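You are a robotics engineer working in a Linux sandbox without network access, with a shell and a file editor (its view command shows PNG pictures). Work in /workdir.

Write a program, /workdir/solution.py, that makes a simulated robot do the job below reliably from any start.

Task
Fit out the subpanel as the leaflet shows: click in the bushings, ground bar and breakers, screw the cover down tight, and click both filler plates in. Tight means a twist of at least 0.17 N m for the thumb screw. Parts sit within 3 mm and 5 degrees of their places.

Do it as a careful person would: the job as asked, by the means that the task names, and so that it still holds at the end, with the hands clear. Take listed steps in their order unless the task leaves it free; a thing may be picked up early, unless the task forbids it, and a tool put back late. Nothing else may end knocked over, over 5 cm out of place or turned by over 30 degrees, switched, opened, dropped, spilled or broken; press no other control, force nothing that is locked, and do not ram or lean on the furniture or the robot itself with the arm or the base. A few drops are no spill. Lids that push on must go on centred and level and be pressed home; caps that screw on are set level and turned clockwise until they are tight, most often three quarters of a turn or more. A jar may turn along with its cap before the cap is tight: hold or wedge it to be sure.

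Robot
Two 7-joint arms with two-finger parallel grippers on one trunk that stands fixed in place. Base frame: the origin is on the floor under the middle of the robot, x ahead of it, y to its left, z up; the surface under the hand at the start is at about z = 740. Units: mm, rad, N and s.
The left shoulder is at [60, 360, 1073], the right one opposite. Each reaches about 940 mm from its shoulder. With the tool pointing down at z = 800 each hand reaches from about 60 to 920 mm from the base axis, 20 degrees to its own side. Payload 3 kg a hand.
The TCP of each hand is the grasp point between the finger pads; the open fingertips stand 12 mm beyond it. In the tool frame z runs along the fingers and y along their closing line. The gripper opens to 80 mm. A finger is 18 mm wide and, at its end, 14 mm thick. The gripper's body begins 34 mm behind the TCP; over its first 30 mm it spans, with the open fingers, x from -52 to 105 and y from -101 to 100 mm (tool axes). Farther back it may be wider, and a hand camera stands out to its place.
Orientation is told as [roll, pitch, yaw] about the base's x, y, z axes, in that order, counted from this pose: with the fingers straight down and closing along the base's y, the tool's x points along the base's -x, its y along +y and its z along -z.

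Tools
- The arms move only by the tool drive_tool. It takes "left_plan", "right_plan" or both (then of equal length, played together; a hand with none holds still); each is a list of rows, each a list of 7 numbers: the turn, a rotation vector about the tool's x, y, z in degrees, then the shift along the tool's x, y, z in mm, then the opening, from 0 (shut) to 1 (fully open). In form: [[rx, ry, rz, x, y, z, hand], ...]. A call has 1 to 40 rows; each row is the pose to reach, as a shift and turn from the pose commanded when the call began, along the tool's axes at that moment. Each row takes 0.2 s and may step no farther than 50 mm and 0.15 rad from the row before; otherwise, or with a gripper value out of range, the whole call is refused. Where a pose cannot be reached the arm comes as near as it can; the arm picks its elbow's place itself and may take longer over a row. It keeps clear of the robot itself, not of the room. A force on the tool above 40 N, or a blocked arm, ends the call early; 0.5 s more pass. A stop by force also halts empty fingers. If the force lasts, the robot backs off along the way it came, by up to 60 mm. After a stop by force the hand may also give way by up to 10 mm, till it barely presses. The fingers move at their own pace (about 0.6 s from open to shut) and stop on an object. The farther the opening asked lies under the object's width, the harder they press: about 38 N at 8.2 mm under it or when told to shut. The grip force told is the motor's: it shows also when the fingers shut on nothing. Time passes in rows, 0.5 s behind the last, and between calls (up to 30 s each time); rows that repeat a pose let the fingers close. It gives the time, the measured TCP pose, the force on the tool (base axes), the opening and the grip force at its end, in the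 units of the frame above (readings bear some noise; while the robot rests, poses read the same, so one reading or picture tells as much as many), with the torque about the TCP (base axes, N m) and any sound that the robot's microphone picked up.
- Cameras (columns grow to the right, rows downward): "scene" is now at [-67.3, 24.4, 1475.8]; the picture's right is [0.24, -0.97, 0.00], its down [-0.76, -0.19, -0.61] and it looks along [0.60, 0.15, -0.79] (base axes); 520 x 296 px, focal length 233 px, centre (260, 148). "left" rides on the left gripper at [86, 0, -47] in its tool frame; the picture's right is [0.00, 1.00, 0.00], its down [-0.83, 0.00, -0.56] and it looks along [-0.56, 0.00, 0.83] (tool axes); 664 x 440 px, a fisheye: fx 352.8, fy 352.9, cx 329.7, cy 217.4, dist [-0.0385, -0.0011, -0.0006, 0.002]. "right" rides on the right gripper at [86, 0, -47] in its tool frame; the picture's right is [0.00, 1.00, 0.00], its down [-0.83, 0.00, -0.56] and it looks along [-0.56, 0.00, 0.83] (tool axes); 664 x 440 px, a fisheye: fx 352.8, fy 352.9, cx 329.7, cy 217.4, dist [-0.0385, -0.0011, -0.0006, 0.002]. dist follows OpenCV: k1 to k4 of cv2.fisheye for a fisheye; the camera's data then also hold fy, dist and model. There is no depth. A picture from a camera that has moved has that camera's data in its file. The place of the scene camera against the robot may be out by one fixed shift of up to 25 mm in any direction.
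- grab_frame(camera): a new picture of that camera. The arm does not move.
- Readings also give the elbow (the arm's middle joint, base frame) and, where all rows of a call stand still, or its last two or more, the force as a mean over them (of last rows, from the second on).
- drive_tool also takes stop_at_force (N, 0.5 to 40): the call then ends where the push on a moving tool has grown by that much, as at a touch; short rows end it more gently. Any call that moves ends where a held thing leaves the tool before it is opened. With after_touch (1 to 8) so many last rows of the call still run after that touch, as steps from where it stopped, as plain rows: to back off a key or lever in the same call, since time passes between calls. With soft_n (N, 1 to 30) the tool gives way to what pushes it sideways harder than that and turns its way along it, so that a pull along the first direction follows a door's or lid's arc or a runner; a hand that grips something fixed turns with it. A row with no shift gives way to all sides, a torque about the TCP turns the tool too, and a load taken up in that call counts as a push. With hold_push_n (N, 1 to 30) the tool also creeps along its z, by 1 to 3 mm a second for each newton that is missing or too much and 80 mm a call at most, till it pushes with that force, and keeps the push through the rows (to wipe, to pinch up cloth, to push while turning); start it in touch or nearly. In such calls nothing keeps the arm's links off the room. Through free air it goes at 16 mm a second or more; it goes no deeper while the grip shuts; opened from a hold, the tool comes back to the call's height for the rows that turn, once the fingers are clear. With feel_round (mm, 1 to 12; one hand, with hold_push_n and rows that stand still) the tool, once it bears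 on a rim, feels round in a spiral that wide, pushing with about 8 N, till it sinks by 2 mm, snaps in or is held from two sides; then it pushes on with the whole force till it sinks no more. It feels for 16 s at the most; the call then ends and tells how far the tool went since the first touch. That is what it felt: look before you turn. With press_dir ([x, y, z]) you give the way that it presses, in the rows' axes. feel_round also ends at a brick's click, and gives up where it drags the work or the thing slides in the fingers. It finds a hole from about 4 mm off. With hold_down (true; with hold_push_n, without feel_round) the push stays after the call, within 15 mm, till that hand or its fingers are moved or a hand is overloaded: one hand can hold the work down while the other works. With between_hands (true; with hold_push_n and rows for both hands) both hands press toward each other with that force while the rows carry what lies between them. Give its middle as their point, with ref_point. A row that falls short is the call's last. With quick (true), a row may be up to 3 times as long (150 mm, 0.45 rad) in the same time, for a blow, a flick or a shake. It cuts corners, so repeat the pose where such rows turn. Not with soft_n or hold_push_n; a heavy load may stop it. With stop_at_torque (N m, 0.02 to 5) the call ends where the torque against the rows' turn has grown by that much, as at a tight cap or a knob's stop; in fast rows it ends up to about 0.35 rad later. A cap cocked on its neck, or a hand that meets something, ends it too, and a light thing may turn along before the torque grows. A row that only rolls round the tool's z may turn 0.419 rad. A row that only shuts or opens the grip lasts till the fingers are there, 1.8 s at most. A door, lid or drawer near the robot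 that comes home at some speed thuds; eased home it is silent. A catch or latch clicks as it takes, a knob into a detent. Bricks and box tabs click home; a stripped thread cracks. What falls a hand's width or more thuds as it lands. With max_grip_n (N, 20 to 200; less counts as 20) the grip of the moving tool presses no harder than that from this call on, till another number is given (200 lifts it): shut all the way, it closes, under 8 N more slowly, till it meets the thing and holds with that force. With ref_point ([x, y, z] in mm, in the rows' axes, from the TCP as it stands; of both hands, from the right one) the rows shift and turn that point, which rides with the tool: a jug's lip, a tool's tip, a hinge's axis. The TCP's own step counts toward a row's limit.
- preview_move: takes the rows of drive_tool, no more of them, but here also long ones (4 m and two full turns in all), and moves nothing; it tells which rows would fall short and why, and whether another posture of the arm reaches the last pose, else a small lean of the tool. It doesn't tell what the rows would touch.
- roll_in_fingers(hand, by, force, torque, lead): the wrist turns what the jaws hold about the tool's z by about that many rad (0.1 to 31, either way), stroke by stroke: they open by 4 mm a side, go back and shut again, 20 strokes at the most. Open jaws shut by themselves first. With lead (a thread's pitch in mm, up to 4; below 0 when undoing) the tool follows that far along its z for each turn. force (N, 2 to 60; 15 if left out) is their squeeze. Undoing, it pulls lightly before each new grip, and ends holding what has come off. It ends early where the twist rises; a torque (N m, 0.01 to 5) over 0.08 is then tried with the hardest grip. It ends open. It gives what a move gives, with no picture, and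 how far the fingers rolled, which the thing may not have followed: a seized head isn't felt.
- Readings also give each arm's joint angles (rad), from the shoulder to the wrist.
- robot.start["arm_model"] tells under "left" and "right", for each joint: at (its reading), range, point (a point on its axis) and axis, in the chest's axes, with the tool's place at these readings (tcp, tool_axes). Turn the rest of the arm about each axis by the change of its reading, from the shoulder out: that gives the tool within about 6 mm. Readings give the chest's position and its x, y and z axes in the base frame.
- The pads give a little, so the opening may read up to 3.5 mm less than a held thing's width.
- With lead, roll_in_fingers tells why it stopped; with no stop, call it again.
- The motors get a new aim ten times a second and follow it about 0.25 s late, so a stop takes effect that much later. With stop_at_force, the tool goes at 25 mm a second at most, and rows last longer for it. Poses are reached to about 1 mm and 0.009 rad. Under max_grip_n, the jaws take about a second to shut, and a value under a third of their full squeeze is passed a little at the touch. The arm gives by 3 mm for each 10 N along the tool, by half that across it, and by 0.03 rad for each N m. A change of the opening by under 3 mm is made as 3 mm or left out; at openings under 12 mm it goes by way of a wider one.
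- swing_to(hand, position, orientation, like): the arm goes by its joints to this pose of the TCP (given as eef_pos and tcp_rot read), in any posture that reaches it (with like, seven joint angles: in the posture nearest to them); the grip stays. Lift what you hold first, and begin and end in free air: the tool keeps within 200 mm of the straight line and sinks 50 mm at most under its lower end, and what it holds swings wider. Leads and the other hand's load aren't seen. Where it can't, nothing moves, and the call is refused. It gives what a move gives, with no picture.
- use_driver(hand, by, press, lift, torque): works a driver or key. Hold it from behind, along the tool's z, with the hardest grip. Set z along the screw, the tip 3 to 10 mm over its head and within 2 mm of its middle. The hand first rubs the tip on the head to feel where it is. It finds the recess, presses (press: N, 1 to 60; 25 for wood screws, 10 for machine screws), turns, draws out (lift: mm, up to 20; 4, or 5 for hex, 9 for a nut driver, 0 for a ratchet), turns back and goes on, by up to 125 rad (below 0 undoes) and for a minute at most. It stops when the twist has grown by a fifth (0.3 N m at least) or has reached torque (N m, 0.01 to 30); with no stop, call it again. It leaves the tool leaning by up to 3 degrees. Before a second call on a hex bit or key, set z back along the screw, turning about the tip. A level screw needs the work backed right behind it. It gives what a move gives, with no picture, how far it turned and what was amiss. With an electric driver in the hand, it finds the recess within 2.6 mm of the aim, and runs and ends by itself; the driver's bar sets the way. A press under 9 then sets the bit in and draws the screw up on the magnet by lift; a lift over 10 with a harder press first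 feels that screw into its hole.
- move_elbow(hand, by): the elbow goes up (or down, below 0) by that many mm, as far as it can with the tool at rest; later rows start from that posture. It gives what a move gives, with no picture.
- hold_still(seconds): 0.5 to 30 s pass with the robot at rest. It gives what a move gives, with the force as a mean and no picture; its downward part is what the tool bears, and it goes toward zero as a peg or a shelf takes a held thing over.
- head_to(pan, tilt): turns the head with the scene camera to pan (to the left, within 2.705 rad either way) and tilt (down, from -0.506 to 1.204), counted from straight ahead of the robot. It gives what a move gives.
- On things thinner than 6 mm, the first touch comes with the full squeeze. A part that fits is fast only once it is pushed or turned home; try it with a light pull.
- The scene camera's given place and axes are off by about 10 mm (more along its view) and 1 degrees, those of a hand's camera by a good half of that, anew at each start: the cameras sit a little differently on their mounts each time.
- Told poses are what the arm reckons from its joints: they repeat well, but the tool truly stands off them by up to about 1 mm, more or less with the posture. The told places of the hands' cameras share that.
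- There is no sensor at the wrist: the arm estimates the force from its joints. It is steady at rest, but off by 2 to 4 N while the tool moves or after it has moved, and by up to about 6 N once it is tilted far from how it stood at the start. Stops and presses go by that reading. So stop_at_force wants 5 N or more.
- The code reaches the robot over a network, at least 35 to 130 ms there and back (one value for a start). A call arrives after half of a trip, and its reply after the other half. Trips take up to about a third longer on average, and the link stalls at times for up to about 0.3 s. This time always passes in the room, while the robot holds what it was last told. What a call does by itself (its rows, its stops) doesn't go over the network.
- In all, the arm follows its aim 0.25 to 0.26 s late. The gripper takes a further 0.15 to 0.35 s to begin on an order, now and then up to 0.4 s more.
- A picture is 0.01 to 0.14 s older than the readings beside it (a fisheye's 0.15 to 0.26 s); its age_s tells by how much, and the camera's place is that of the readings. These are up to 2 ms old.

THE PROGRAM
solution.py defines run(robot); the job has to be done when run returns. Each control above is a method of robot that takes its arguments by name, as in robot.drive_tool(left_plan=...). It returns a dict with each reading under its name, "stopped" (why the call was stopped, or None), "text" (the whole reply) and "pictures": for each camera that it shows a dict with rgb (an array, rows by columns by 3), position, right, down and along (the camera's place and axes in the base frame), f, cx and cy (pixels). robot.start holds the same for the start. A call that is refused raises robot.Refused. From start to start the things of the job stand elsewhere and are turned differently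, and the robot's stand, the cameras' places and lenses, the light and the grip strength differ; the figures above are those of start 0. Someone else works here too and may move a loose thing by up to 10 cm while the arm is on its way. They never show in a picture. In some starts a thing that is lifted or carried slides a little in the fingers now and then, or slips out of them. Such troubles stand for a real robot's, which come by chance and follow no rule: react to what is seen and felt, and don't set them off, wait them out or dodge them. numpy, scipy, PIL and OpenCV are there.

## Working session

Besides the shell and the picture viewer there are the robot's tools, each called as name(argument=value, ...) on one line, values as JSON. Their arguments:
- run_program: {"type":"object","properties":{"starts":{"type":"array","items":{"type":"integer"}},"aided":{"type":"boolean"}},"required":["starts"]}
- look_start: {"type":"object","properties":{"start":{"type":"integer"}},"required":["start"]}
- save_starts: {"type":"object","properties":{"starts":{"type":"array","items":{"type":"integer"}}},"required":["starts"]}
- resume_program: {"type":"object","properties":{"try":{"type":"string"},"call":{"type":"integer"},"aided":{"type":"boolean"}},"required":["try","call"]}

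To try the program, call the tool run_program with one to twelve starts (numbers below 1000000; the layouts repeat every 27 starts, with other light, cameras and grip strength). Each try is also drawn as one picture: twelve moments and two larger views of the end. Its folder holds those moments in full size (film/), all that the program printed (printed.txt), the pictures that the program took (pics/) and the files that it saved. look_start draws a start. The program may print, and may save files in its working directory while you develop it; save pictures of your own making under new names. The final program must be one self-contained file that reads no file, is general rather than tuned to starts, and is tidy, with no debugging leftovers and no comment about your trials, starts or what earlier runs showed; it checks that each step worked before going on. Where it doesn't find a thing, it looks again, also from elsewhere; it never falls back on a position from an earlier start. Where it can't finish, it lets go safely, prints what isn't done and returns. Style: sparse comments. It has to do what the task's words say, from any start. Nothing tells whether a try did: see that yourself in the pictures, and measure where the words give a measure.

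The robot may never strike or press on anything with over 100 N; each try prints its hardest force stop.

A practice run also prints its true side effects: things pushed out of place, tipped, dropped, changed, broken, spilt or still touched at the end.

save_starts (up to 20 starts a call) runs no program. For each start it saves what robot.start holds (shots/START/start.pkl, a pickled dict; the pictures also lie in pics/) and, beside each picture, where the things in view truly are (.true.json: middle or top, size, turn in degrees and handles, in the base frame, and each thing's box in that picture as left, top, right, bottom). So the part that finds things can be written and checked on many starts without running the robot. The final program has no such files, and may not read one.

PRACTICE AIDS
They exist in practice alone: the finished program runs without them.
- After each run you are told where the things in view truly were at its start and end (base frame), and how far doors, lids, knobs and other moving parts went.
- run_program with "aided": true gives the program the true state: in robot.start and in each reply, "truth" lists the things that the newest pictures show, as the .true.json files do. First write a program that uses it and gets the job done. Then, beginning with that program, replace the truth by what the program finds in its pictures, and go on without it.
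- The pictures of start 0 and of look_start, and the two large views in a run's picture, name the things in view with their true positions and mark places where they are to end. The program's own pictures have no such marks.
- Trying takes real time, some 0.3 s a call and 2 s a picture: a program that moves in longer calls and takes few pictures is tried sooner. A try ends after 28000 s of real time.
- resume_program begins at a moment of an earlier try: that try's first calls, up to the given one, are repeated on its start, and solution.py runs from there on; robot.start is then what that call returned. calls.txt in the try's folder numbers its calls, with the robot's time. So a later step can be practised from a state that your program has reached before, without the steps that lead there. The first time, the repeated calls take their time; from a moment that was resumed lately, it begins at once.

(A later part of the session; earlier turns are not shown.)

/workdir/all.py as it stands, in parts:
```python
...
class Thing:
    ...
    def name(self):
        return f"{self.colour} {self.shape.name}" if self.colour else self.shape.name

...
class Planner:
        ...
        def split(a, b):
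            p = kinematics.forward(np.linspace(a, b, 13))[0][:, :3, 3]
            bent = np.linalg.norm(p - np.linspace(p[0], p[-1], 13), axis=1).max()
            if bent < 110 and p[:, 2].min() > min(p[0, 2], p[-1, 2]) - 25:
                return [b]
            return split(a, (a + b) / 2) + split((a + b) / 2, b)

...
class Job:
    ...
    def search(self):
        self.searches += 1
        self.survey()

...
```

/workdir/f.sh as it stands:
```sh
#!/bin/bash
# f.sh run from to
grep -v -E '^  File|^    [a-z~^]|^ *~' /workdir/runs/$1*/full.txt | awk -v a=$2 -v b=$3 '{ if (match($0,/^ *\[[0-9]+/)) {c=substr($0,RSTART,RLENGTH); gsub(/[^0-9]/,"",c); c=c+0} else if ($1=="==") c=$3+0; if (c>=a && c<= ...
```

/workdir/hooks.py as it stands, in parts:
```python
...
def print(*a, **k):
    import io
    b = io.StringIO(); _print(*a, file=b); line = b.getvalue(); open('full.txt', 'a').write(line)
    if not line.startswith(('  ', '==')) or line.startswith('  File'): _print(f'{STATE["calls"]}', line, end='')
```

run_program(starts=[109,110,111,112,113,114,115,116])

```text
start 109: the program ran to its end; ended at 2582 s after 1099 calls; force stops 2, the hardest at 40 N; side effects: none; picture: runs/032_start109/film.png
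truly, at the start (base frame, mm): panel cover middle [562.0, 331.0, 759.0], turned -170.0 degrees; cable bushing middle [661.0, -464.0, 751.0], turned -99.0 degrees; cable bushing middle [736.0, -123.0, 751.0], turned 106.0 degrees; cable bushing middle [866.0, -382.0, 751.0], turned -173.0 degrees; cable bushing middle [789.0, -487.0, 751.0], turned 92.0 degrees; ground bar middle [784.0, -59.0, 745.0], turned -96.0 degrees; fifty amp breaker middle [373.0, -351.0, 759.0], turned -78.0 degrees; thirty amp breaker middle [641.0, -373.0, 759.0], turned 87.0 degrees; twenty amp breaker middle [435.0, -211.0, 749.0], turned -54.0 degrees; ground fault breaker middle [715.0, 22.0, 773.0], turned -158.0 degrees; fifteen amp breaker middle [516.0, -359.0, 749.0], turned 58.0 degrees; twenty amp breaker middle [624.0, -296.0, 773.0], turned -79.0 degrees; ground fault breaker middle [535.0, -221.0, 749.0], turned -79.0 degrees; fifteen amp breaker middle [506.0, -548.0, 749.0], turned -92.0 degrees; thumb screw middle [608.0, -509.0, 755.0], turned 2.0 degrees; thumb screw middle [702.0, -255.0, 755.0], turned 139.0 degrees
truly, at the end (base frame, mm): panel cover middle [591.0, -21.0, 820.0], turned -90.0 degrees; fifty amp breaker middle [590.0, 75.0, 799.0], turned -90.0 degrees; thirty amp breaker middle [590.0, 38.0, 799.0], turned -90.0 degrees; twenty amp breaker middle [590.0, -48.0, 799.0], turned -90.0 degrees; ground fault breaker middle [590.0, -10.0, 799.0], turned -90.0 degrees; fifteen amp breaker middle [590.0, -29.0, 799.0], turned -90.0 degrees; twenty amp breaker middle [590.0, 9.0, 799.0], turned -90.0 degrees; ground fault breaker middle [590.0, -67.0, 799.0], turned -90.0 degrees; fifteen amp breaker middle [590.0, -86.0, 799.0], turned -90.0 degrees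; thumb screw middle [507.0, 123.0, 813.0], turned -28.0 degrees; thumb screw middle [507.0, -163.0, 813.0], turned 126.0 degrees; thumb screw middle [673.0, -163.0, 813.0], turned -176.0 degrees; thumb screw middle [673.0, 123.0, 813.0], turned -102.0 degrees; filler plate middle [591.0, -106.0, 816.0], turned 90.0 degrees; filler plate middle [591.0, -125.0, 816.0], turned -89.0 degrees
493 the right hand did not get hold of the green double breaker
948 the thumb screw is not where it was
1099 END call 1099 t 2582.1 wall 2077 MB 654

start 110: the program did not end by itself; ended at 430 s after 232 calls; force stops 0; side effects: none; picture: runs/032_start110/film.png
truly, at the start (base frame, mm): panel cover middle [556.0, 416.0, 759.0], turned -170.0 degrees; cable bushing middle [806.0, -492.0, 751.0], turned -42.0 degrees; cable bushing middle [864.0, -310.0, 751.0], turned -44.0 degrees; cable bushing middle [799.0, -413.0, 751.0], turned -86.0 degrees; cable bushing middle [742.0, -480.0, 751.0], turned -91.0 degrees; ground bar middle [749.0, 173.0, 745.0], turned -56.0 degrees; fifty amp breaker middle [589.0, -450.0, 759.0], turned 114.0 degrees; thirty amp breaker middle [582.0, -254.0, 759.0], turned 28.0 degrees; twenty amp breaker middle [761.0, -232.0, 749.0], turned -171.0 degrees; ground fault breaker middle [754.0, -41.0, 749.0], turned -143.0 degrees; fifteen amp breaker middle [718.0, -386.0, 749.0], turned 13.0 degrees; twenty amp breaker middle [711.0, -272.0, 749.0], turned 63.0 degrees; ground fault breaker middle [393.0, -117.0, 749.0], turned -56.0 degrees; fifteen amp breaker middle [364.0, -353.0, 749.0], turned -9.0 degrees; thumb screw middle [736.0, -324.0, 755.0], turned 149.0 degrees; thumb screw middle [878.0, -392.0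, 755.0], turned -170.0 degrees
truly, at the end (base frame, mm): panel cover middle [556.0, 416.0, 759.0], turned -170.0 degrees; cable bushing middle [661.0, 0.0, 756.0], turned -159.0 degrees; cable bushing middle [661.0, 60.0, 756.0], turned 65.0 degrees; cable bushing middle [661.0, -60.0, 756.0], turned 159.0 degrees; cable bushing middle [661.0, 120.0, 756.0], turned 130.0 degrees; ground bar middle [749.0, 173.0, 745.0], turned -56.0 degrees; fifty amp breaker middle [589.0, -450.0, 759.0], turned 114.0 degrees; thirty amp breaker middle [582.0, -254.0, 759.0], turned 28.0 degrees; twenty amp breaker middle [761.0, -232.0, 749.0], turned -171.0 degrees; ground fault breaker middle [754.0, -41.0, 749.0], turned -143.0 degrees; fifteen amp breaker middle [718.0, -386.0, 749.0], turned 13.0 degrees; twenty amp breaker middle [711.0, -272.0, 749.0], turned 63.0 degrees; ground fault breaker middle [393.0, -117.0, 749.0], turned -56.0 degrees; fifteen amp breaker middle [364.0, -353.0, 749.0], turned -9.0 degrees; thumb screw middle [736.0, -324.0, 755.0], turned 149.0 degrees; thumb screw middle [878.0, -392.0, 755.0], turned -170.0 degrees

start 111: the program ran to its end; ended at 2383 s after 1020 calls; force stops 1, the hardest at 40 N; side effects: none; picture: runs/032_start111/film.png
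truly, at the start (base frame, mm): panel cover middle [545.0, 476.0, 759.0], turned -144.0 degrees; cable bushing middle [734.0, -155.0, 751.0], turned -95.0 degrees; cable bushing middle [751.0, -459.0, 751.0], turned 20.0 degrees; cable bushing middle [790.0, -190.0, 751.0], turned 29.0 degrees; cable bushing middle [520.0, -454.0, 751.0], turned -140.0 degrees; ground bar middle [745.0, 141.0, 745.0], turned 161.0 degrees; fifty amp breaker middle [645.0, -437.0, 759.0], turned 99.0 degrees; thirty amp breaker middle [613.0, -150.0, 759.0], turned 112.0 degrees; twenty amp breaker middle [323.0, -123.0, 749.0], turned 53.0 degrees; ground fault breaker middle [758.0, 47.0, 749.0], turned 107.0 degrees; fifteen amp breaker middle [511.0, -229.0, 749.0], turned 176.0 degrees; twenty amp breaker middle [656.0, -334.0, 749.0], turned -15.0 degrees; ground fault breaker middle [426.0, -391.0, 749.0], turned -153.0 degrees; fifteen amp breaker middle [791.0, -368.0, 749.0], turned 174.0 degrees; thumb screw middle [787.0, -100.0, 755.0], turned 125.0 degrees; thumb screw middle [874.0, -368.0, 755.0], turned -85.0 degrees
truly, at the end (base frame, mm): panel cover middle [590.0, 79.0, 820.0], turned -90.0 degrees; cable bushing middle [661.0, -10.0, 756.0], turned 115.0 degrees; cable bushing middle [661.0, 110.0, 756.0], turned -101.0 degrees; cable bushing middle [661.0, 50.0, 756.0], turned -124.0 degrees; ground bar middle [515.0, 80.0, 759.0], turned 90.0 degrees; fifty amp breaker middle [590.0, 175.0, 799.0], turned -90.0 degrees; thirty amp breaker middle [590.0, 137.0, 799.0], turned -90.0 degrees; twenty amp breaker middle [590.0, 52.0, 799.0], turned -90.0 degrees; ground fault breaker middle [590.0, 32.0, 799.0], turned -90.0 degrees; fifteen amp breaker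 middle [590.0, 14.0, 799.0], turned -90.0 degrees; twenty amp breaker middle [590.0, 108.0, 799.0], turned -90.0 degrees; ground fault breaker middle [590.0, 89.0, 799.0], turned -90.0 degrees; fifteen amp breaker middle [590.0, 70.0, 799.0], turned -90.0 degrees; thumb screw middle [673.0, -63.0, 813.0], turned 172.0 degrees; thumb screw middle [507.0, -63.0, 813.0], turned -157.0 degrees; thumb screw middle [673.0, 223.0, 813.0], turned -26.0 degrees
337 the left hand did not get hold of the orange double breaker
892 the thumb screw is not where it was
1020 END call 1020 t 2383.1 wall 1926 MB 516

start 112: the program ran to its end; ended at 2943 s after 1322 calls; force stops 1, the hardest at 46 N; side effects: none; picture: runs/032_start112/film.png
truly, at the start (base frame, mm): panel cover middle [736.0, 412.0, 759.0], turned -175.0 degrees; cable bushing middle [739.0, 77.0, 751.0], turned -175.0 degrees; cable bushing middle [373.0, -101.0, 751.0], turned -113.0 degrees; cable bushing middle [763.0, -483.0, 751.0], turned 154.0 degrees; cable bushing middle [688.0, -227.0, 751.0], turned 141.0 degrees; ground bar middle [677.0, 246.0, 745.0], turned -11.0 degrees; fifty amp breaker middle [758.0, -9.0, 759.0], turned -20.0 degrees; thirty amp breaker middle [540.0, -336.0, 759.0], turned -162.0 degrees; twenty amp breaker middle [658.0, -398.0, 749.0], turned -173.0 degrees; ground fault breaker middle [751.0, -127.0, 749.0], turned 156.0 degrees; fifteen amp breaker middle [534.0, -178.0, 749.0], turned 23.0 degrees; twenty amp breaker middle [600.0, -220.0, 749.0], turned 114.0 degrees; ground fault breaker middle [442.0, -474.0, 749.0], turned -161.0 degrees; fifteen amp breaker middle [868.0, -236.0, 749.0], turned -26.0 degrees; thumb screw middle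 [789.0, 126.0, 755.0], turned 86.0 degrees; thumb screw middle [638.0, -306.0, 755.0], turned -61.0 degrees
truly, at the end (base frame, mm): panel cover middle [590.0, 30.0, 820.0], turned -90.0 degrees; fifty amp breaker middle [590.0, 125.0, 799.0], turned -90.0 degrees; thirty amp breaker middle [590.0, 87.0, 799.0], turned -90.0 degrees; twenty amp breaker middle [590.0, 59.0, 799.0], turned -90.0 degrees; ground fault breaker middle [590.0, -17.0, 799.0], turned -90.0 degrees; fifteen amp breaker middle [590.0, 20.0, 799.0], turned -90.0 degrees; twenty amp breaker middle [590.0, 1.0, 799.0], turned -90.0 degrees; ground fault breaker middle [590.0, 39.0, 799.0], turned -90.0 degrees; fifteen amp breaker middle [590.0, -36.0, 799.0], turned -90.0 degrees; thumb screw middle [673.0, 173.0, 813.0], turned 175.0 degrees; thumb screw middle [507.0, 173.0, 813.0], turned 127.0 degrees; thumb screw middle [673.0, -113.0, 813.0], turned -140.0 degrees; thumb screw middle [507.0, -113.0, 813.0], turned 178.0 degrees; filler plate middle [590.0, -56.0, 816.0], turned 90.0 degrees; filler plate middle [590.0, -75.0, 816.0], turned -90.0 degrees
198 the left hand did not get hold of the bushing
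302 the ground bar slipped out of the left hand
424 the orange double breaker slipped out of the left hand
456 the orange double breaker slipped out of the right hand
713 the blue breaker slipped out of the right hand
813 the red breaker slipped out of the left hand
999 the cover slipped out of the left hand
1322 END call 1322 t 2943.3 wall 2291 MB 637

start 113: the program ran to its end; ended at 2373 s after 1000 calls; force stops 0; side effects: none; picture: runs/032_start113/film.png
truly, at the start (base frame, mm): panel cover middle [549.0, 450.0, 759.0], turned 22.0 degrees; cable bushing middle [732.0, 6.0, 751.0], turned -123.0 degrees; cable bushing middle [778.0, -186.0, 751.0], turned 67.0 degrees; cable bushing middle [532.0, -396.0, 751.0], turned -176.0 degrees; cable bushing middle [850.0, -246.0, 751.0], turned 30.0 degrees; ground bar middle [748.0, -71.0, 745.0], turned 156.0 degrees; fifty amp breaker middle [742.0, -296.0, 759.0], turned 103.0 degrees; thirty amp breaker middle [404.0, -121.0, 759.0], turned 121.0 degrees; twenty amp breaker middle [419.0, -415.0, 749.0], turned -175.0 degrees; ground fault breaker middle [682.0, -146.0, 773.0], turned -97.0 degrees; fifteen amp breaker middle [521.0, -193.0, 749.0], turned 96.0 degrees; twenty amp breaker middle [634.0, -338.0, 749.0], turned -84.0 degrees; ground fault breaker middle [407.0, -248.0, 749.0], turned 132.0 degrees; fifteen amp breaker middle [626.0, -450.0, 749.0], turned -170.0 degrees; thumb screw middle [741.0, -399.0, 755.0], turned -1.0 degrees; thumb screw middle [895.0, -149.0, 755.0], turned 79.0 degrees
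truly, at the end (base frame, mm): panel cover middle [589.0, 79.0, 820.0], turned -90.0 degrees; fifty amp breaker middle [590.0, 175.0, 799.0], turned -90.0 degrees; thirty amp breaker middle [590.0, 137.0, 799.0], turned -90.0 degrees; twenty amp breaker middle [590.0, 52.0, 799.0], turned -90.0 degrees; ground fault breaker middle [590.0, 89.0, 799.0], turned -90.0 degrees; fifteen amp breaker middle [590.0, 14.0, 799.0], turned -90.0 degrees; twenty amp breaker middle [590.0, 109.0, 799.0], turned -90.0 degrees; ground fault breaker middle [590.0, 32.0, 799.0], turned -90.0 degrees; fifteen amp breaker middle [590.0, 71.0, 799.0], turned -90.0 degrees; thumb screw middle [507.0, -63.0, 813.0], turned 159.0 degrees; thumb screw middle [673.0, 223.0, 813.0], turned 110.0 degrees; thumb screw middle [673.0, -63.0, 813.0], turned -7.0 degrees; thumb screw middle [507.0, 223.0, 813.0], turned 118.0 degrees; filler plate middle [589.0, -25.0, 816.0], turned 90.0 degrees; filler plate middle [589.0, -6.0, 816.0], turned 90.0 degrees
999 END call 999 t 2372.5 wall 1917 MB 506

start 114: the program ran to its end; ended at 2559 s after 1077 calls; force stops 1, the hardest at 40 N; side effects: none; picture: runs/032_start114/film.png
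truly, at the start (base frame, mm): panel cover middle [588.0, 469.0, 759.0], turned -34.0 degrees; cable bushing middle [712.0, -19.0, 751.0], turned -106.0 degrees; cable bushing middle [438.0, -59.0, 751.0], turned 147.0 degrees; cable bushing middle [878.0, -384.0, 751.0], turned -66.0 degrees; cable bushing middle [781.0, -287.0, 751.0], turned 178.0 degrees; ground bar middle [768.0, 199.0, 745.0], turned -125.0 degrees; fifty amp breaker middle [415.0, -188.0, 759.0], turned -137.0 degrees; thirty amp breaker middle [637.0, -391.0, 759.0], turned 153.0 degrees; twenty amp breaker middle [563.0, -239.0, 749.0], turned 98.0 degrees; ground fault breaker middle [702.0, -161.0, 749.0], turned -69.0 degrees; fifteen amp breaker middle [379.0, -317.0, 749.0], turned -166.0 degrees; twenty amp breaker middle [919.0, -146.0, 773.0], turned -179.0 degrees; ground fault breaker middle [448.0, -411.0, 749.0], turned -78.0 degrees; fifteen amp breaker middle [883.0, -265.0, 749.0], turned -136.0 degrees; thumb screw middle [799.0, -70.0, 755.0], turned -79.0 degrees; thumb screw middle [635.0, -237.0, 755.0], turned -145.0 degrees
truly, at the end (base frame, mm): panel cover middle [589.0, 79.0, 820.0], turned -90.0 degrees; fifty amp breaker middle [590.0, 175.0, 799.0], turned -90.0 degrees; thirty amp breaker middle [590.0, 137.0, 799.0], turned -90.0 degrees; twenty amp breaker middle [590.0, 108.0, 799.0], turned -90.0 degrees; ground fault breaker middle [590.0, 89.0, 799.0], turned -90.0 degrees; fifteen amp breaker middle [590.0, 70.0, 799.0], turned -90.0 degrees; twenty amp breaker middle [590.0, 51.0, 799.0], turned -90.0 degrees; ground fault breaker middle [590.0, 32.0, 799.0], turned -90.0 degrees; fifteen amp breaker middle [590.0, 14.0, 799.0], turned -90.0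 degrees; thumb screw middle [507.0, -63.0, 813.0], turned 177.0 degrees; thumb screw middle [673.0, -63.0, 813.0], turned 16.0 degrees; thumb screw middle [673.0, 223.0, 813.0], turned -140.0 degrees; thumb screw middle [507.0, 223.0, 813.0], turned -109.0 degrees; filler plate middle [589.0, -25.0, 816.0], turned -90.0 degrees; filler plate middle [589.0, -6.0, 816.0], turned -90.0 degrees
1071 END call 1071 t 2558.9 wall 2071 MB 645

start 115: the program ran to its end; ended at 2994 s after 1356 calls; force stops 0; side effects: none; picture: runs/032_start115/film.png
truly, at the start (base frame, mm): panel cover middle [671.0, 412.0, 759.0], turned -166.0 degrees; cable bushing middle [360.0, -322.0, 751.0], turned 164.0 degrees; cable bushing middle [928.0, -339.0, 751.0], turned -97.0 degrees; cable bushing middle [344.0, -240.0, 751.0], turned 155.0 degrees; cable bushing middle [542.0, -377.0, 751.0], turned 32.0 degrees; ground bar middle [789.0, 162.0, 748.0], turned -59.0 degrees; fifty amp breaker middle [455.0, -147.0, 759.0], turned 13.0 degrees; thirty amp breaker middle [762.0, -314.0, 759.0], turned -24.0 degrees; twenty amp breaker middle [569.0, -222.0, 750.0], turned -132.0 degrees; ground fault breaker middle [667.0, -441.0, 749.0], turned -36.0 degrees; fifteen amp breaker middle [359.0, -473.0, 749.0], turned 159.0 degrees; twenty amp breaker middle [717.0, -540.0, 749.0], turned 172.0 degrees; ground fault breaker middle [736.0, -192.0, 749.0], turned -30.0 degrees; fifteen amp breaker middle [537.0, -551.0, 749.0], turned -28.0 degrees; thumb screw middle [799.0, -35.0, 755.0], turned -49.0 degrees; thumb screw middle [560.0, -303.0, 755.0], turned -110.0 degrees
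truly, at the end (base frame, mm): panel cover middle [591.0, -20.0, 820.0], turned -90.0 degrees; fifty amp breaker middle [590.0, 75.0, 799.0], turned -90.0 degrees; thirty amp breaker middle [590.0, 38.0, 799.0], turned -90.0 degrees; twenty amp breaker middle [590.0, -48.0, 799.0], turned -90.0 degrees; ground fault breaker middle [590.0, -67.0, 799.0], turned -90.0 degrees; fifteen amp breaker middle [590.0, -30.0, 799.0], turned -90.0 degrees; twenty amp breaker middle [590.0, 9.0, 799.0], turned -91.0 degrees; ground fault breaker middle [590.0, -10.0, 799.0], turned -90.0 degrees; fifteen amp breaker middle [590.0, -86.0, 799.0], turned -90.0 degrees; thumb screw middle [673.0, -163.0, 813.0], turned -106.0 degrees; thumb screw middle [507.0, -163.0, 813.0], turned -130.0 degrees; thumb screw middle [673.0, 123.0, 813.0], turned 138.0 degrees; thumb screw middle [507.0, 123.0, 813.0], turned 9.0 degrees; filler plate middle [590.0, -125.0, 816.0], turned 90.0 degrees; filler plate middle [590.0, -106.0, 816.0], turned -90.0 degrees
1138 the left hand met something on its way to the filler plate
1191 the left hand met something on its way to the filler plate
1355 END call 1355 t 2993.8 wall 2350 MB 558

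start 116: the program ran to its end; ended at 2478 s after 1061 calls; force stops 0; side effects: none; picture: runs/032_start116/film.png
truly, at the start (base frame, mm): panel cover middle [636.0, 511.0, 759.0], turned -66.0 degrees; cable bushing middle [707.0, -357.0, 751.0], turned -168.0 degrees; cable bushing middle [775.0, 79.0, 751.0], turned -42.0 degrees; cable bushing middle [627.0, -420.0, 751.0], turned -122.0 degrees; cable bushing middle [904.0, -162.0, 751.0], turned 54.0 degrees; ground bar middle [749.0, 203.0, 745.0], turned -91.0 degrees; fifty amp breaker middle [659.0, -254.0, 759.0], turned 108.0 degrees; thirty amp breaker middle [337.0, -61.0, 759.0], turned -141.0 degrees; twenty amp breaker middle [561.0, -260.0, 773.0], turned -91.0 degrees; ground fault breaker middle [543.0, -151.0, 749.0], turned 142.0 degrees; fifteen amp breaker middle [426.0, -353.0, 749.0], turned -85.0 degrees; twenty amp breaker middle [537.0, -362.0, 749.0], turned 62.0 degrees; ground fault breaker middle [652.0, -134.0, 773.0], turned 81.0 degrees; fifteen amp breaker middle [403.0, -179.0, 749.0], turned 82.0 degrees; thumb screw middle [792.0, -84.0, 755.0], turned -151.0 degrees; thumb screw middle [788.0, -152.0, 755.0], turned -86.0 degrees
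truly, at the end (base frame, mm): panel cover middle [590.0, 79.0, 820.0], turned -90.0 degrees; cable bushing middle [661.0, 50.0, 756.0], turned 64.0 degrees; cable bushing middle [661.0, -10.0, 756.0], turned 111.0 degrees; cable bushing middle [661.0, 110.0, 756.0], turned -23.0 degrees; ground bar middle [515.0, 80.0, 759.0], turned -90.0 degrees; fifty amp breaker middle [590.0, 175.0, 799.0], turned -90.0 degrees; thirty amp breaker middle [590.0, 137.0, 799.0], turned -90.0 degrees; twenty amp breaker middle [590.0, 109.0, 799.0], turned -90.0 degrees; ground fault breaker middle [590.0, 32.0, 799.0], turned -90.0 degrees; fifteen amp breaker middle [590.0, 70.0, 799.0], turned -90.0 degrees; twenty amp breaker middle [590.0, 51.0, 799.0], turned -90.0 degrees; ground fault breaker middle [590.0, 89.0, 799.0], turned -90.0 degrees; fifteen amp breaker middle [590.0, 14.0, 799.0], turned -90.0 degrees; thumb screw middle [507.0, 223.0, 813.0], turned 5.0 degrees; thumb screw middle [673.0, -63.0, 813.0], turned -3.0 degrees; thumb screw middle [673.0, 223.0, 813.0], turned -134.0 degrees
369 the right arm finds no clear way
669 the right hand did not get hold of the yellow breaker
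1061 END call 1061 t 2478.0 wall 2001 MB 640
```

View /workdir/runs/032_start116/film.png

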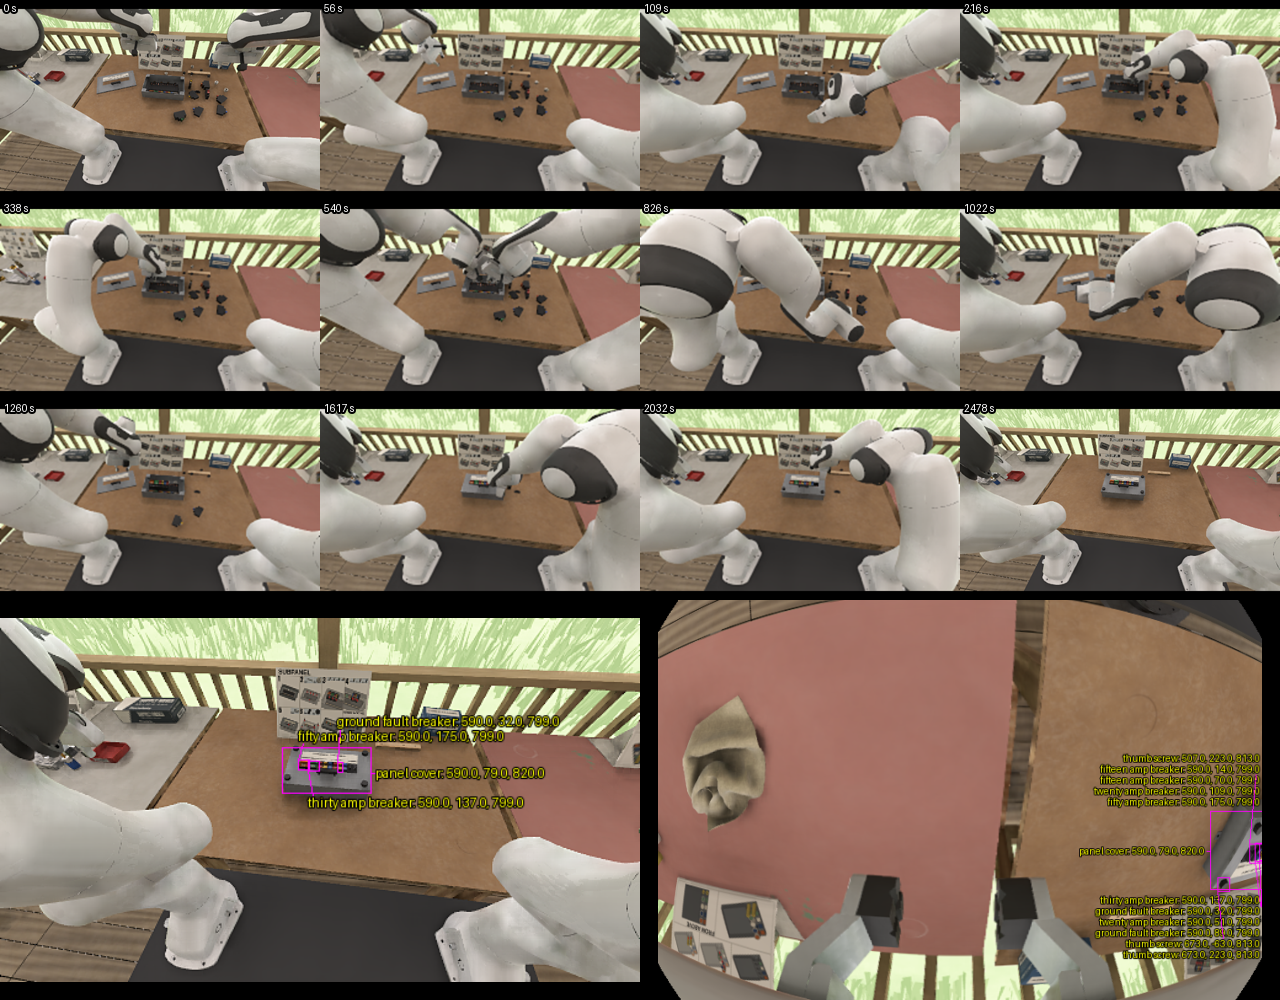

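```bash
cd /workdir && for r in runs/03[12]_start*; do echo $r $(grep -c 'heard:.*snap' $r/full.txt) snaps; grep -E 'heard:.*pop|press False|force on the tool|over 40|stopped in row.*force' $r/full.txt | cut -c1-170; done; ./f.sh 032_start115 1000 1104 130
```

```text
runs/031_start101 15 snaps
      [590] drive_tool heard: pop 
   [606|51] press False [ 9.5 10.1 93.1]
   [615|51] press False [-10.   10.4  92.9]
   [624|51] press False [-28.6  10.5  92.8]
   [634|51] press False [-57.4  10.2  93.1]
   [644|51] press False [-94.8   9.3  93. ]
   [654|51] press False [  0.3 -71.9  39.5]
   [664|51] press False [-88.9  71.9  39.4]
   [674|51] press False [-29.9  70.8  39.2]
   [684|51] press False [30.6 71.  39.2]
   [694|51] press False [90.2 72.  39.5]
      [735] drive_tool stopped in row 9 (left hand): the force on the tool passed its limit at 44 N (the readings are from after the stop) 
runs/031_start102 16 snaps
      [439] drive_tool heard: pop, snap 
   [454|54] press False [-56.9  11.4  92.9]
   [464|54] press False [-95.4  10.1  93.1]
   [474|54] press False [  0.2 -73.   39.3]
   [484|54] press False [-30.   72.3  39.4]
   [494|54] press False [90.  71.8 39.4]
   [504|54] press False [-90.   71.6  39.4]
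   [514|54] press False [30.4 71.7 39.3]
runs/031_start103 17 snaps
      [119] drive_tool stopped in row 4 (right hand): the force on the tool passed its limit at 40 N (the readings are from after the stop) 
      [327] drive_tool stopped in row 1 (right hand): the force on the tool passed its limit at 40 N (the readings are from after the stop) 
      [691] drive_tool heard: snap, pop 
      [693] drive_tool heard: pop 
   [706|60] press False [47.8 10.3 93.4]
   [715|60] press False [28.6 11.1 93.3]
   [724|60] press False [10.  11.  93.6]
   [733|60] press False [-9.6  9.2 93.5]
   [742|60] press False [-28.2  10.4  93.4]
   [752|60] press False [-56.7  10.   93.8]
   [762|60] press False [-94.9   9.6  93.5]
   [772|60] press False [ -0.9 -72.1  39.6]
   [782|60] press False [-90.4  71.7  39.9]
   [792|60] press False [30.2 72.  39.8]
   [802|60] press False [-30.7  71.5  40. ]
   [812|60] press False [89.  71.9 39.9]
      [1164] drive_tool heard: snap, pop 
   [1176|82] press False [84.6  1.  99.9]
   [1185|82] press False [66.9 10.5 93.5]
      [1194] drive_tool heard: pop 
   [1194|82] press False [47.9 11.2 93.4]
   [1203|82] press False [28.5 10.  93.5]
   [1212|82] press False [ 9.3  9.7 93.8]
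   [1221|82] press False [-9.7  9.8 93.6]
   [1230|82] press False [-29.   10.9  93.6]
   [1240|82] press False [-57.4  10.4  93.9]
   [1250|82] press False [-94.3  10.1  93.6]
   [1297|84] press False [105.1  -1.2  86.9]
   [1298|84] press False [105.   -1.1  86.8]
runs/031_start104 13 snaps
runs/031_start105 13 snaps
runs/031_start106 5 snaps
runs/031_start107 15 snaps
runs/031_start108 3 snaps
runs/032_start109 15 snaps
      [146] drive_tool stopped in row 2 (right hand): the force on the tool passed its limit at 40 N (the readings are from after the stop) 
      [721] drive_tool stopped in row 8 (right hand): the force on the tool passed its limit at 40 N (the readings are from after the stop) 
runs/032_start110 4 snaps
runs/032_start111 15 snaps
      [475] drive_tool stopped in row 6 (left hand): the force on the tool passed its limit at 40 N (the readings are from after the stop) 
runs/032_start112 15 snaps
      [666] drive_tool stopped in row 10 (left hand): the force on the tool passed its limit at 46 N (the readings are from after the stop) 
runs/032_start113 15 snaps
runs/032_start114 15 snaps
      [244] drive_tool stopped in row 10 (left hand): the force on the tool passed its limit at 40 N (the readings are from after the stop) 
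runs/032_start115 16 snaps
      [1010] drive_tool heard: pop 
   [1027|67] press False [86.   0.5 99.2]
   [1036|67] press False [66.2 10.1 92.8]
   [1045|67] press False [47.2  9.7 93.1]
   [1054|67] press False [28.6 10.7 92.8]
   [1063|67] press False [ 9.  10.6 92.7]
   [1072|67] press False [-9.9 10.2 93. ]
   [1081|67] press False [-28.8  10.4  93. ]
   [1091|67] press False [-56.5   9.1  93.1]
   [1101|67] press False [-95.3   9.9  93.2]
runs/032_start116 15 snaps
      [1010] drive_tool heard: pop 
      [1011] drive_tool heard: snap 
   [1013|67] feel 1.2 [ 1.1 -0.5  1.2] [0. 0. 0.]
      [1014] drive_tool heard: snap 
   [1014|67] press True [90.6 -0.1 85.2]
   [1026|67] touch -0.6 [85.8  0.3 99.2]
   [1027|67] press False [86.   0.5 99.2]
   [1035|67] touch -0.6 [66.3  9.3 92.9]
   [1036|67] press False [66.2 10.1 92.8]
   [1044|67] touch -0.6 [47.6  8.9 92.9]
   [1045|67] press False [47.2  9.7 93.1]
   [1053|67] touch -0.4 [28.7  9.6 93.1]
   [1054|67] press False [28.6 10.7 92.8]
   [1062|67] touch -0.2 [ 8.7  9.2 93.3]
   [1063|67] press False [ 9.  10.6 92.7]
   [1071|67] touch -0.4 [-9.6  9.7 93.1]
   [1072|67] press False [-9.9 10.2 93. ]
   [1080|67] touch -0.4 [-28.2   9.2  93.1]
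   [1081|67] press False [-28.8  10.4  93. ]
   [1090|67] touch -0.4 [-56.8   8.9  93.1]
   [1091|67] press False [-56.5   9.1  93.1]
   [1100|67] touch -0.3 [-94.6   9.4  93.2]
   [1101|67] press False [-95.3   9.9  93.2]
== call 1104 t=2582 wall=2043 filler plate
  push filler plate left [721.  44. 768.] tilt 22 w 0.0 (np.int64(24), array([ 8.4, 95.6,  0. ]))
```

```bash
cd /workdir && ./f.sh 031_start101 575 606 140; echo; ./f.sh 031_start102 425 445 140; echo; ./f.sh 031_start103 676 700 140; ./f.sh 031_start103 1150 1166 140; ./f.sh 031_start103 1280 1313 140; echo;  ./f.sh 032_start115 990 1012 140; echo; ./f.sh 031_start101 725 740; ./f.sh 032_start112 660 670; ./f.sh 032_start109 140 148;  ./f.sh 032_start114 238 246; ls exps
```

```text
   [575|51] pick 0.98 [ 0.5 -0.3  0. ] [-0.  0. -0.]
  install  right [591. -32. 820.] tilt 0 w 42 slot 7
   [589|51] feel 3.3 [ 0.8 -0.7  3.3] [0. 0. 0.]
      [590] drive_tool heard: pop 
      [590] drive_tool stopped in row 2 (right hand): it sank and bears again, or is held from two sides 
   [590|51] round 1.7 [-0.7 -1.2  1.7] [0. 0. 0.]
      [591] drive_tool heard: snap, snap 
   [591|51] press True [12.  -0.8 80.5]
   [605|51] touch -0.3 [ 9.4  9.7 93.2]
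   [606|51] press False [ 9.5 10.1 93.1]

   [438|54] feel 4.6 [-0.4 -0.   4.6] [0. 0. 0.]
      [439] drive_tool right hand out of reach, approached as far as the arm can: row 2 (row 2: the arm is stretched; short by 0.0 mm and 0.
      [439] drive_tool heard: pop, snap 
      [439] drive_tool stopped in row 2 (right hand): it sank and bears again, or is held from two sides 
   [439|54] round 0.6 [-1.  -0.1  0.6] [0. 0. 0.]
      [440] drive_tool heard: snap 
   [440|54] press True [-57.9  -0.1  81.3]

   [689|60] feel 5.1 [0.4 0.7 5.1] [0. 0. 0.]
      [690] drive_tool stopped in row 2 (left hand): it sank and bears again, or is held from two sides 
   [690|60] round 1.4 [-0.8 -1.   1.4] [0. 0. 0.]
      [691] drive_tool heard: snap, pop 
   [691|60] press True [47.8  0.3 81.4]
      [692] drive_tool heard: snap 
      [693] drive_tool heard: pop 
      [694] drive_tool heard: snap 
   [1163|82] feel 4.3 [-0.4 -0.   4.3] [0. 0. 0.]
      [1164] drive_tool heard: snap, pop 
      [1164] drive_tool stopped in row 2 (right hand): it sank and bears again, or is held from two sides 
   [1164|82] round -0.8 [-1.9 -1.4 -0.8] [0. 0. 0.]
   [1165|82] press True [87.  -1.3 85.6]
   [1281|84] pick 0.8 [0.2 0.5 0. ] [-0.  -0.  -0.6]
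  install  right [590. -27. 826.] tilt 0 w 24 slot 12
   [1295|84] feel 5.7 [ 0.1 -0.4  5.7] [0. 0. 0.]
      [1296] drive_tool stopped in row 2 (right hand): it sank and bears again, or is held from two sides 
   [1296|84] round 1.0 [-1.5 -1.5  1. ] [0. 0. 0.]
   [1297|84] press False [105.1  -1.2  86.9]
   [1298|84] press False [105.   -1.1  86.8]
   [1304|84] feel 5.5 [0.7 0.4 5.5] [0. 0. 0.]
      [1305] drive_tool stopped in row 2 (right hand): it sank and bears again, or is held from two sides 
   [1305|84] round 0.6 [-1.4 -1.4  0.6] [0. 0. 0.]
      [1306] drive_tool heard: snap 
   [1306|84] press True [105.1  -0.9  85.5]
END call 1313 t 2938.2 wall 2386

== call 992 t=2395 wall=1918 filler plate
  pick filler plate left [372. -20. 760.] tilt 0 w 24 
   [999|67] pick 0.79 [ 0.5 -0.1  0. ] [ 0.  -0.  -0.6]
  install  left [ 591. -108.  826.] tilt 0 w 24 slot 11
      [1010] drive_tool heard: pop 
      [1011] drive_tool heard: snap 

   [734|53] feel 1.1 [ 0.4 -0.1  1.1] [0. 0. 0.]
      [735] drive_tool heard: snap 
      [735] drive_tool stopped in row 9 (left hand): the force on the tool passed its limit at 44 N (the readings are from after the stop) 
   [735|53] press True [30.6 -0.7 80.4]
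== call 740 t=1378 wall=1286 yellow breaker
  pick yellow breaker right [ 425. -339.  758.] tilt 30 w 42 
   [665|80] feel 1.3 [1.3 0.3 1.3] [0. 0. 0.]
      [666] drive_tool heard: snap 
      [666] drive_tool stopped in row 10 (left hand): the force on the tool passed its limit at 46 N (the readings are from after the stop) 
   [666|80] press True [-6.8 -0.4 80.2]
   [145|33] feel 5.6 [0.2 0.2 5.6] [0. 0. 0.]
      [146] drive_tool stopped in row 2 (right hand): the force on the tool passed its limit at 40 N (the readings are from after the stop) 
   [146|33] round 0.8 [ 0.3 -0.3  0.8] [0. 0. 0.]
      [244] drive_tool stopped in row 10 (left hand): the force on the tool passed its limit at 40 N (the readings are from after the stop) 
   [245|37] feel 1.1 [ 0.3 -0.   1.1] [0. 0. 0.]
cover.py
drops.py
swing.py
tol.py
```

```bash
cd /workdir && cat > /tmp/f.py <<'E'
import glob,re,sys,collections
out=collections.defaultdict(list)
for r in sorted(glob.glob(sys.argv[1])):
    cur=None
    for l in open(r+'/full.txt'):
        if l.startswith('=='): name=' '.join(l.split()[5:]); cur=None
        if l.startswith('  install'): cur=[r.split('start')[1],l.split()[1][0],' '.join(l.split()[-2:])]; out[name.split()[-1] if 'double' not in name else 'wide'].append(cur)
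        if l.startswith(('  pick','  push')) : cur=None
        if cur is None: continue
        m=re.search(r'\] (feel|round) ([-\d.]+) \[ *([-\d.]+) +([-\d.]+)',l)
        if m: cur.append(f'{m[1][0]}{float(m[2]):.1f}({float(m[3]):.1f},{float(m[4]):.1f})')
        if 'heard' in l: cur.append(l.split('heard:')[1].strip().replace('snap','S').replace('pop','POP').replace(', ','+'))
        if 'press False' in l and cur[-1]!='x': cur.append('x')
for k,v in out.items():
    odd=[c for c in v if any(x.startswith(('r','x')) or 'POP' in x for x in c[3:]) or sum(x.startswith('f') for x in c[3:])>1]
    print(k,len(v),'odd',len(odd))
    if k in sys.argv[2:]:
        for c in odd: print('   ',' '.join(c))
        print('   plain:',' '.join(c[3] for c in v if c not in odd and len(c)>3)[:900])
E
python /tmp/f.py 'runs/03[12]_start*' wide breaker plate; cat exps/tol.py | head -40
```

```text
bushing 65 odd 22
bar 14 odd 1
wide 27 odd 5
    102 r slot 3 f4.6(-0.4,-0.0) POP+S r0.6(-1.0,-0.1) S x
    107 r slot 3 f5.5(-0.5,-0.7) r5.4(-1.5,-0.6) r5.5(-2.2,-0.1) S
    109 r slot 3 f5.7(0.2,-0.1) r1.6(1.1,-1.9) S
    113 l slot 1 f5.9(0.7,0.2) r1.5(0.3,-1.0) S
    116 r slot 1 f5.9(-0.2,-0.2) r1.4(-1.4,-0.4) S
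   plain: f0.9(0.5,-0.3) f1.2(1.3,-0.1) f1.3(0.9,0.2) f1.4(-0.6,-0.7) f1.2(-0.7,-0.3) f0.8(0.5,-0.2) f1.1(0.3,-0.2) f1.4(0.1,0.3) f1.5(0.6,0.5) thud [309.7 229.6 951.9] f1.3(-0.1,-0.8) f1.4(0.7,-0.8) f1.4(0.0,-0.0) f1.4(0.4,0.3) f1.0(0.5,0.0) f1.2(0.1,0.5) f1.3(0.2,0.1) f1.4(0.6,0.1) f1.5(0.9,0.4) f1.2(0.8,-0.5) f1.2(0.4,-0.3) f1.2(0.2,-0.2)
breaker 82 odd 18
    101 l slot 5 f3.1(0.4,-0.6) r1.6(-0.8,-0.4) S
    101 r slot 7 f3.3(0.8,-0.7) POP r1.7(-0.7,-1.2) S+S x
    103 l slot 9 f5.1(0.4,0.7) r1.4(-0.8,-1.0) S+POP S POP S x
    103 r slot 10 f7.1(-0.1,0.4) r1.4(-0.6,-0.4) S
    104 r slot 6 f4.0(0.2,-0.2) r3.6(-0.3,-1.0) r3.5(0.2,-0.9) S
    107 r slot 5 f11.7(0.1,0.7) r5.5(-0.5,-0.6) r5.3(-1.1,0.0) S
    107 l slot 6 f5.2(0.7,0.4) r5.0(-0.2,0.2) r4.9(-0.5,0.7) S
    107 r slot 7 f4.2(0.2,-0.6) r1.5(0.1,-1.0) S
    107 r slot 8 f14.9(0.9,0.0) r6.2(-0.2,-0.9) r6.3(-1.0,-0.4) S
    109 r slot 6 f3.5(1.1,-0.3) r1.5(-0.7,-1.1) S
    109 l slot 7 f6.0(1.2,-0.1) r1.5(0.2,-1.7) S
    109 r slot 9 f4.7(0.8,-0.3) r1.3(0.7,0.1) S
    111 l slot 10 f5.6(1.1,0.2) S r0.4(-0.3,-0.5)
    112 r slot 10 f5.0(0.8,0.0) r5.0(1.0,0.5) r5.2(0.3,1.3) S
    115 r slot 5 f3.4(1.3,-0.2) r1.2(0.2,-2.3) S
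    115 l slot 8 f6.6(1.8,0.6) r1.4(1.4,0.2) S
    116 r slot 5 f5.9(0.8,-0.3) r0.9(-0.1,-0.1) S
    116 r slot 6 f5.9(-0.0,-0.5) r1.6(-0.9,0.3) S
   plain: f1.7(1.3,-0.0) f1.1(0.4,-0.1) f1.4(0.8,0.0) f1.2(0.7,-0.5) f1.3(0.4,-0.3) f1.0(0.4,0.1) f1.1(1.0,0.3) f1.4(-0.3,0.6) f1.6(-0.3,0.2) f1.6(0.5,-0.3) f1.1(0.9,-0.2) f1.2(0.4,0.1) f1.1(0.9,0.6) f1.1(0.4,0.5) thud [355.  -32.  960.4] f1.0(0.4,-0.2) f1.1(0.8,0.2) f1.2(0.8,-0.2) thud [361.   91.1 922. ] f0.4(0.7,-0.7) f1.4(0.4,-0.1) f1.4(1.1,0.3) f1.6(1.1,0.5) f1.3(0.6,0.1) f1.5(1.2,0.3) f1.3(0.6,0.2) f1.7(1.1,-0.0) thud [456.4 129.5 963.8] thud [499.5 186.9 947.5] f1.1(0.4,-0.7) f1.6(0.4,-0.8) f1.3(1.0,-0.4) f1.3(0.5,-0.2) f1.1(0.9,-0.4) f1.4(0.5,0.3) f1.3(0.3,-0.1) f1.3(1.0,0.2) f1.5(0.9,0.3) f1.3(1.1,0.2) f1.3(1.9,0.1) f1.3(1.3,0.3) f1.4(1.3,0.2) f1.2(1.3,0.0) f1.1(0.9,0.1) f1.1(0.6,0.2) f1.2(0.5,0.1) f1.1(0.6,-0.3) f1.2(1.0,0.2) f0.7(0.9,0.0) f1.2(0.6,0.1) f1.3(1.1,0.2) f1.2(1.1,0.4) f1.5(1.2,0.7) f2.7(0.6,-0.3) f1.2(0.8,0.1) f1.3(0.9,-0.0) f3.0(0.9,-0.2) f1.1(1.5,-0.0) f1.0(1.6,0.2) f1.1(1
cover 12 odd 10
screw 44 odd 21
plate 23 odd 13
    102 r slot 12 f4.8(-0.3,0.1) S r-0.3(-1.0,-0.7)
    103 r slot 11 f4.3(-0.4,-0.0) S+POP r-0.8(-1.9,-1.4) x POP x
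    103 r slot 12 f5.7(0.1,-0.4) r1.0(-1.5,-1.5) x f5.5(0.7,0.4) r0.6(-1.4,-1.4) S
    107 r slot 11 f5.1(-0.0,-0.3) r0.6(-0.5,-2.2) S
    107 r slot 12 f4.6(0.2,-0.7) r1.0(-0.3,-1.9) S
    109 l slot 12 f4.3(0.2,-0.4) r0.5(0.5,-0.1) S
    113 r slot 11 f4.5(0.3,-0.3) r0.7(1.9,-1.3) S
    113 r slot 12 f7.2(-0.5,-0.4) r0.7(1.4,-1.2) S
    114 r slot 11 f5.1(0.3,0.4) r0.8(0.9,-1.6) S
    114 r slot 12 f4.6(-0.1,0.1) r0.7(1.3,-1.6) S
    115 l slot 11 POP S f1.2(1.1,-0.5) S x
    116 r slot 11 f4.3(0.0,0.0) r0.8(1.5,-1.3) S
    116 r slot 12 f4.5(0.4,0.3) r0.6(1.7,-0.9) S
   plain: f0.7(0.7,0.2) f0.5(0.4,0.5) f1.9(-0.2,-0.5) thud [ 447.6 -166.   927.2] f0.6(0.7,0.1) f0.5(0.3,0.4) f0.8(0.1,0.5) f0.3(0.1,0.4) f0.4(0.4,0.6) f0.5(1.1,-0.0)

def where(arm, goal, box, point):
    """offset of a part's point from where the goal has it, box axes; rotation"""
    d = box[:3, :3].T @ (apply(arm.T, point) - apply(goal, point))
    return d, box[:3, :3].T @ rotvec(arm.T @ inv(goal)) / DEG
def show(tag, arm, goal, box, point):
    d, r = where(arm, goal, box, point)
    print(f'[{STATE["calls"]}]', tag, d, r, 'F', box[:3, :3].T @ arm.force, round(arm.gap, 1), (arm.stopped or '')[:70])
def take(job):
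    group = job.groups[0]; thing, stop, _ = choose(job.scene, job.arms, group); arm = stop.arm
    while not job.pick(thing, stop):
        thing, stop, _ = choose(job.scene, job.arms, group); arm = stop.arm
    seat = job.planner().to_seat(arm, arm.hold, arm.width, group)
    job.travel(arm, seat.before, seat.q)
    return arm, thing, seat
def felt(): return ' '.join(l for l in STATE['text'].splitlines() if 'feel' in l or 'felt' in l or 'touch' in l)[:200]
def breaker(job):
    arm, thing, seat = take(job); box, goal = job.scene.box.T, seat.T; P = arm.hold[:3, 3]
    off = lambda x, y: shift(box[:3, :2] @ (x, y)) @ goal
    arm.settle(raised(off(3, 0), 72)); arm.lower(raised(off(3, 0), 20))
    for x, y in [(3, 0), (2.2, 0), (1.5, 0), (0.8, 0), (0, 0), (-0.6, 0), (0.5, -2.2), (0.5, -1.5), (0.5, -0.8), (0.5, 0.8), (0.5, 1.5), (0.5, 2.2)]:
        arm.settle(raised(off(x, y), 20)); show(f'at {x} {y}', arm, goal, box, P); arm.feel(24, 7); show('    feel', arm, goal, box, P); arm.rise(20 - where(arm, goal, box, P)[0][2] + 6, 5)
    for x, y in [(2.5, 0), (2, 2), (2, -2), (0.5, 2.2), (0.5, -2.2), (3, 1)]:
        arm.settle(raised(off(x, y), 20)); arm.feel(24, 7); show(f'at {x} {y}', arm, goal, box, P); t = STATE['time']
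        arm.send([np.eye(4)] * 2, hold_push_n=9, feel_round=3); show(f'    round {STATE["time"] - t:.0f}s', arm, goal, box, P); print('      ', felt())
        if arm.clicked: break
        arm.rise(20 - where(arm, goal, box, P)[0][2] + 6, 5)
def cover(job):
    arm, thing, seat = take(job); box, goal = job.scene.box.T, seat.T; P = arm.hold[:3, 3]
    off = lambda x, y, a=0: shift(box[:3, :2] @ (x, y)) @ about(box[:3, 3], turn(Z, a * DEG)) @ goal
    h = lambda: where(arm, goal, box, P)[0][2]
    arm.settle(raised(off(-1, 0), 72)); arm.lower(raised(off(-1, 0), 40)); arm.settle(raised(off(-1, 0), 16)); show('hover', arm, goal, box, P)
    arm.feel(20, 7); show('feel', arm, goal, box, P)
    for _ in range(4):
        if h() < 2: break
        t = STATE['time']; arm.send([np.eye(4)] * 2, hold_push_n=9, feel_round=3); show(f'    round {STATE["time"] - t:.0f}s', arm, goal, box, P); print('      ', felt())
    if h() > 2: return
    arm.set_fingers(20); arm.set_fingers(0); arm.rise(3.5, 2); show('in', arm, goal, box, P); here = arm.T.copy(); ends = []
    for d in ((1, 0), (-1, 0), (0, 1), (0, -1)):
        arm.go(shift(box[:3, :2] @ d * 5) @ here, 0.3, stop_at_force=8); show(f'side {d}', arm, goal, box, P); arm.settle(here)
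```

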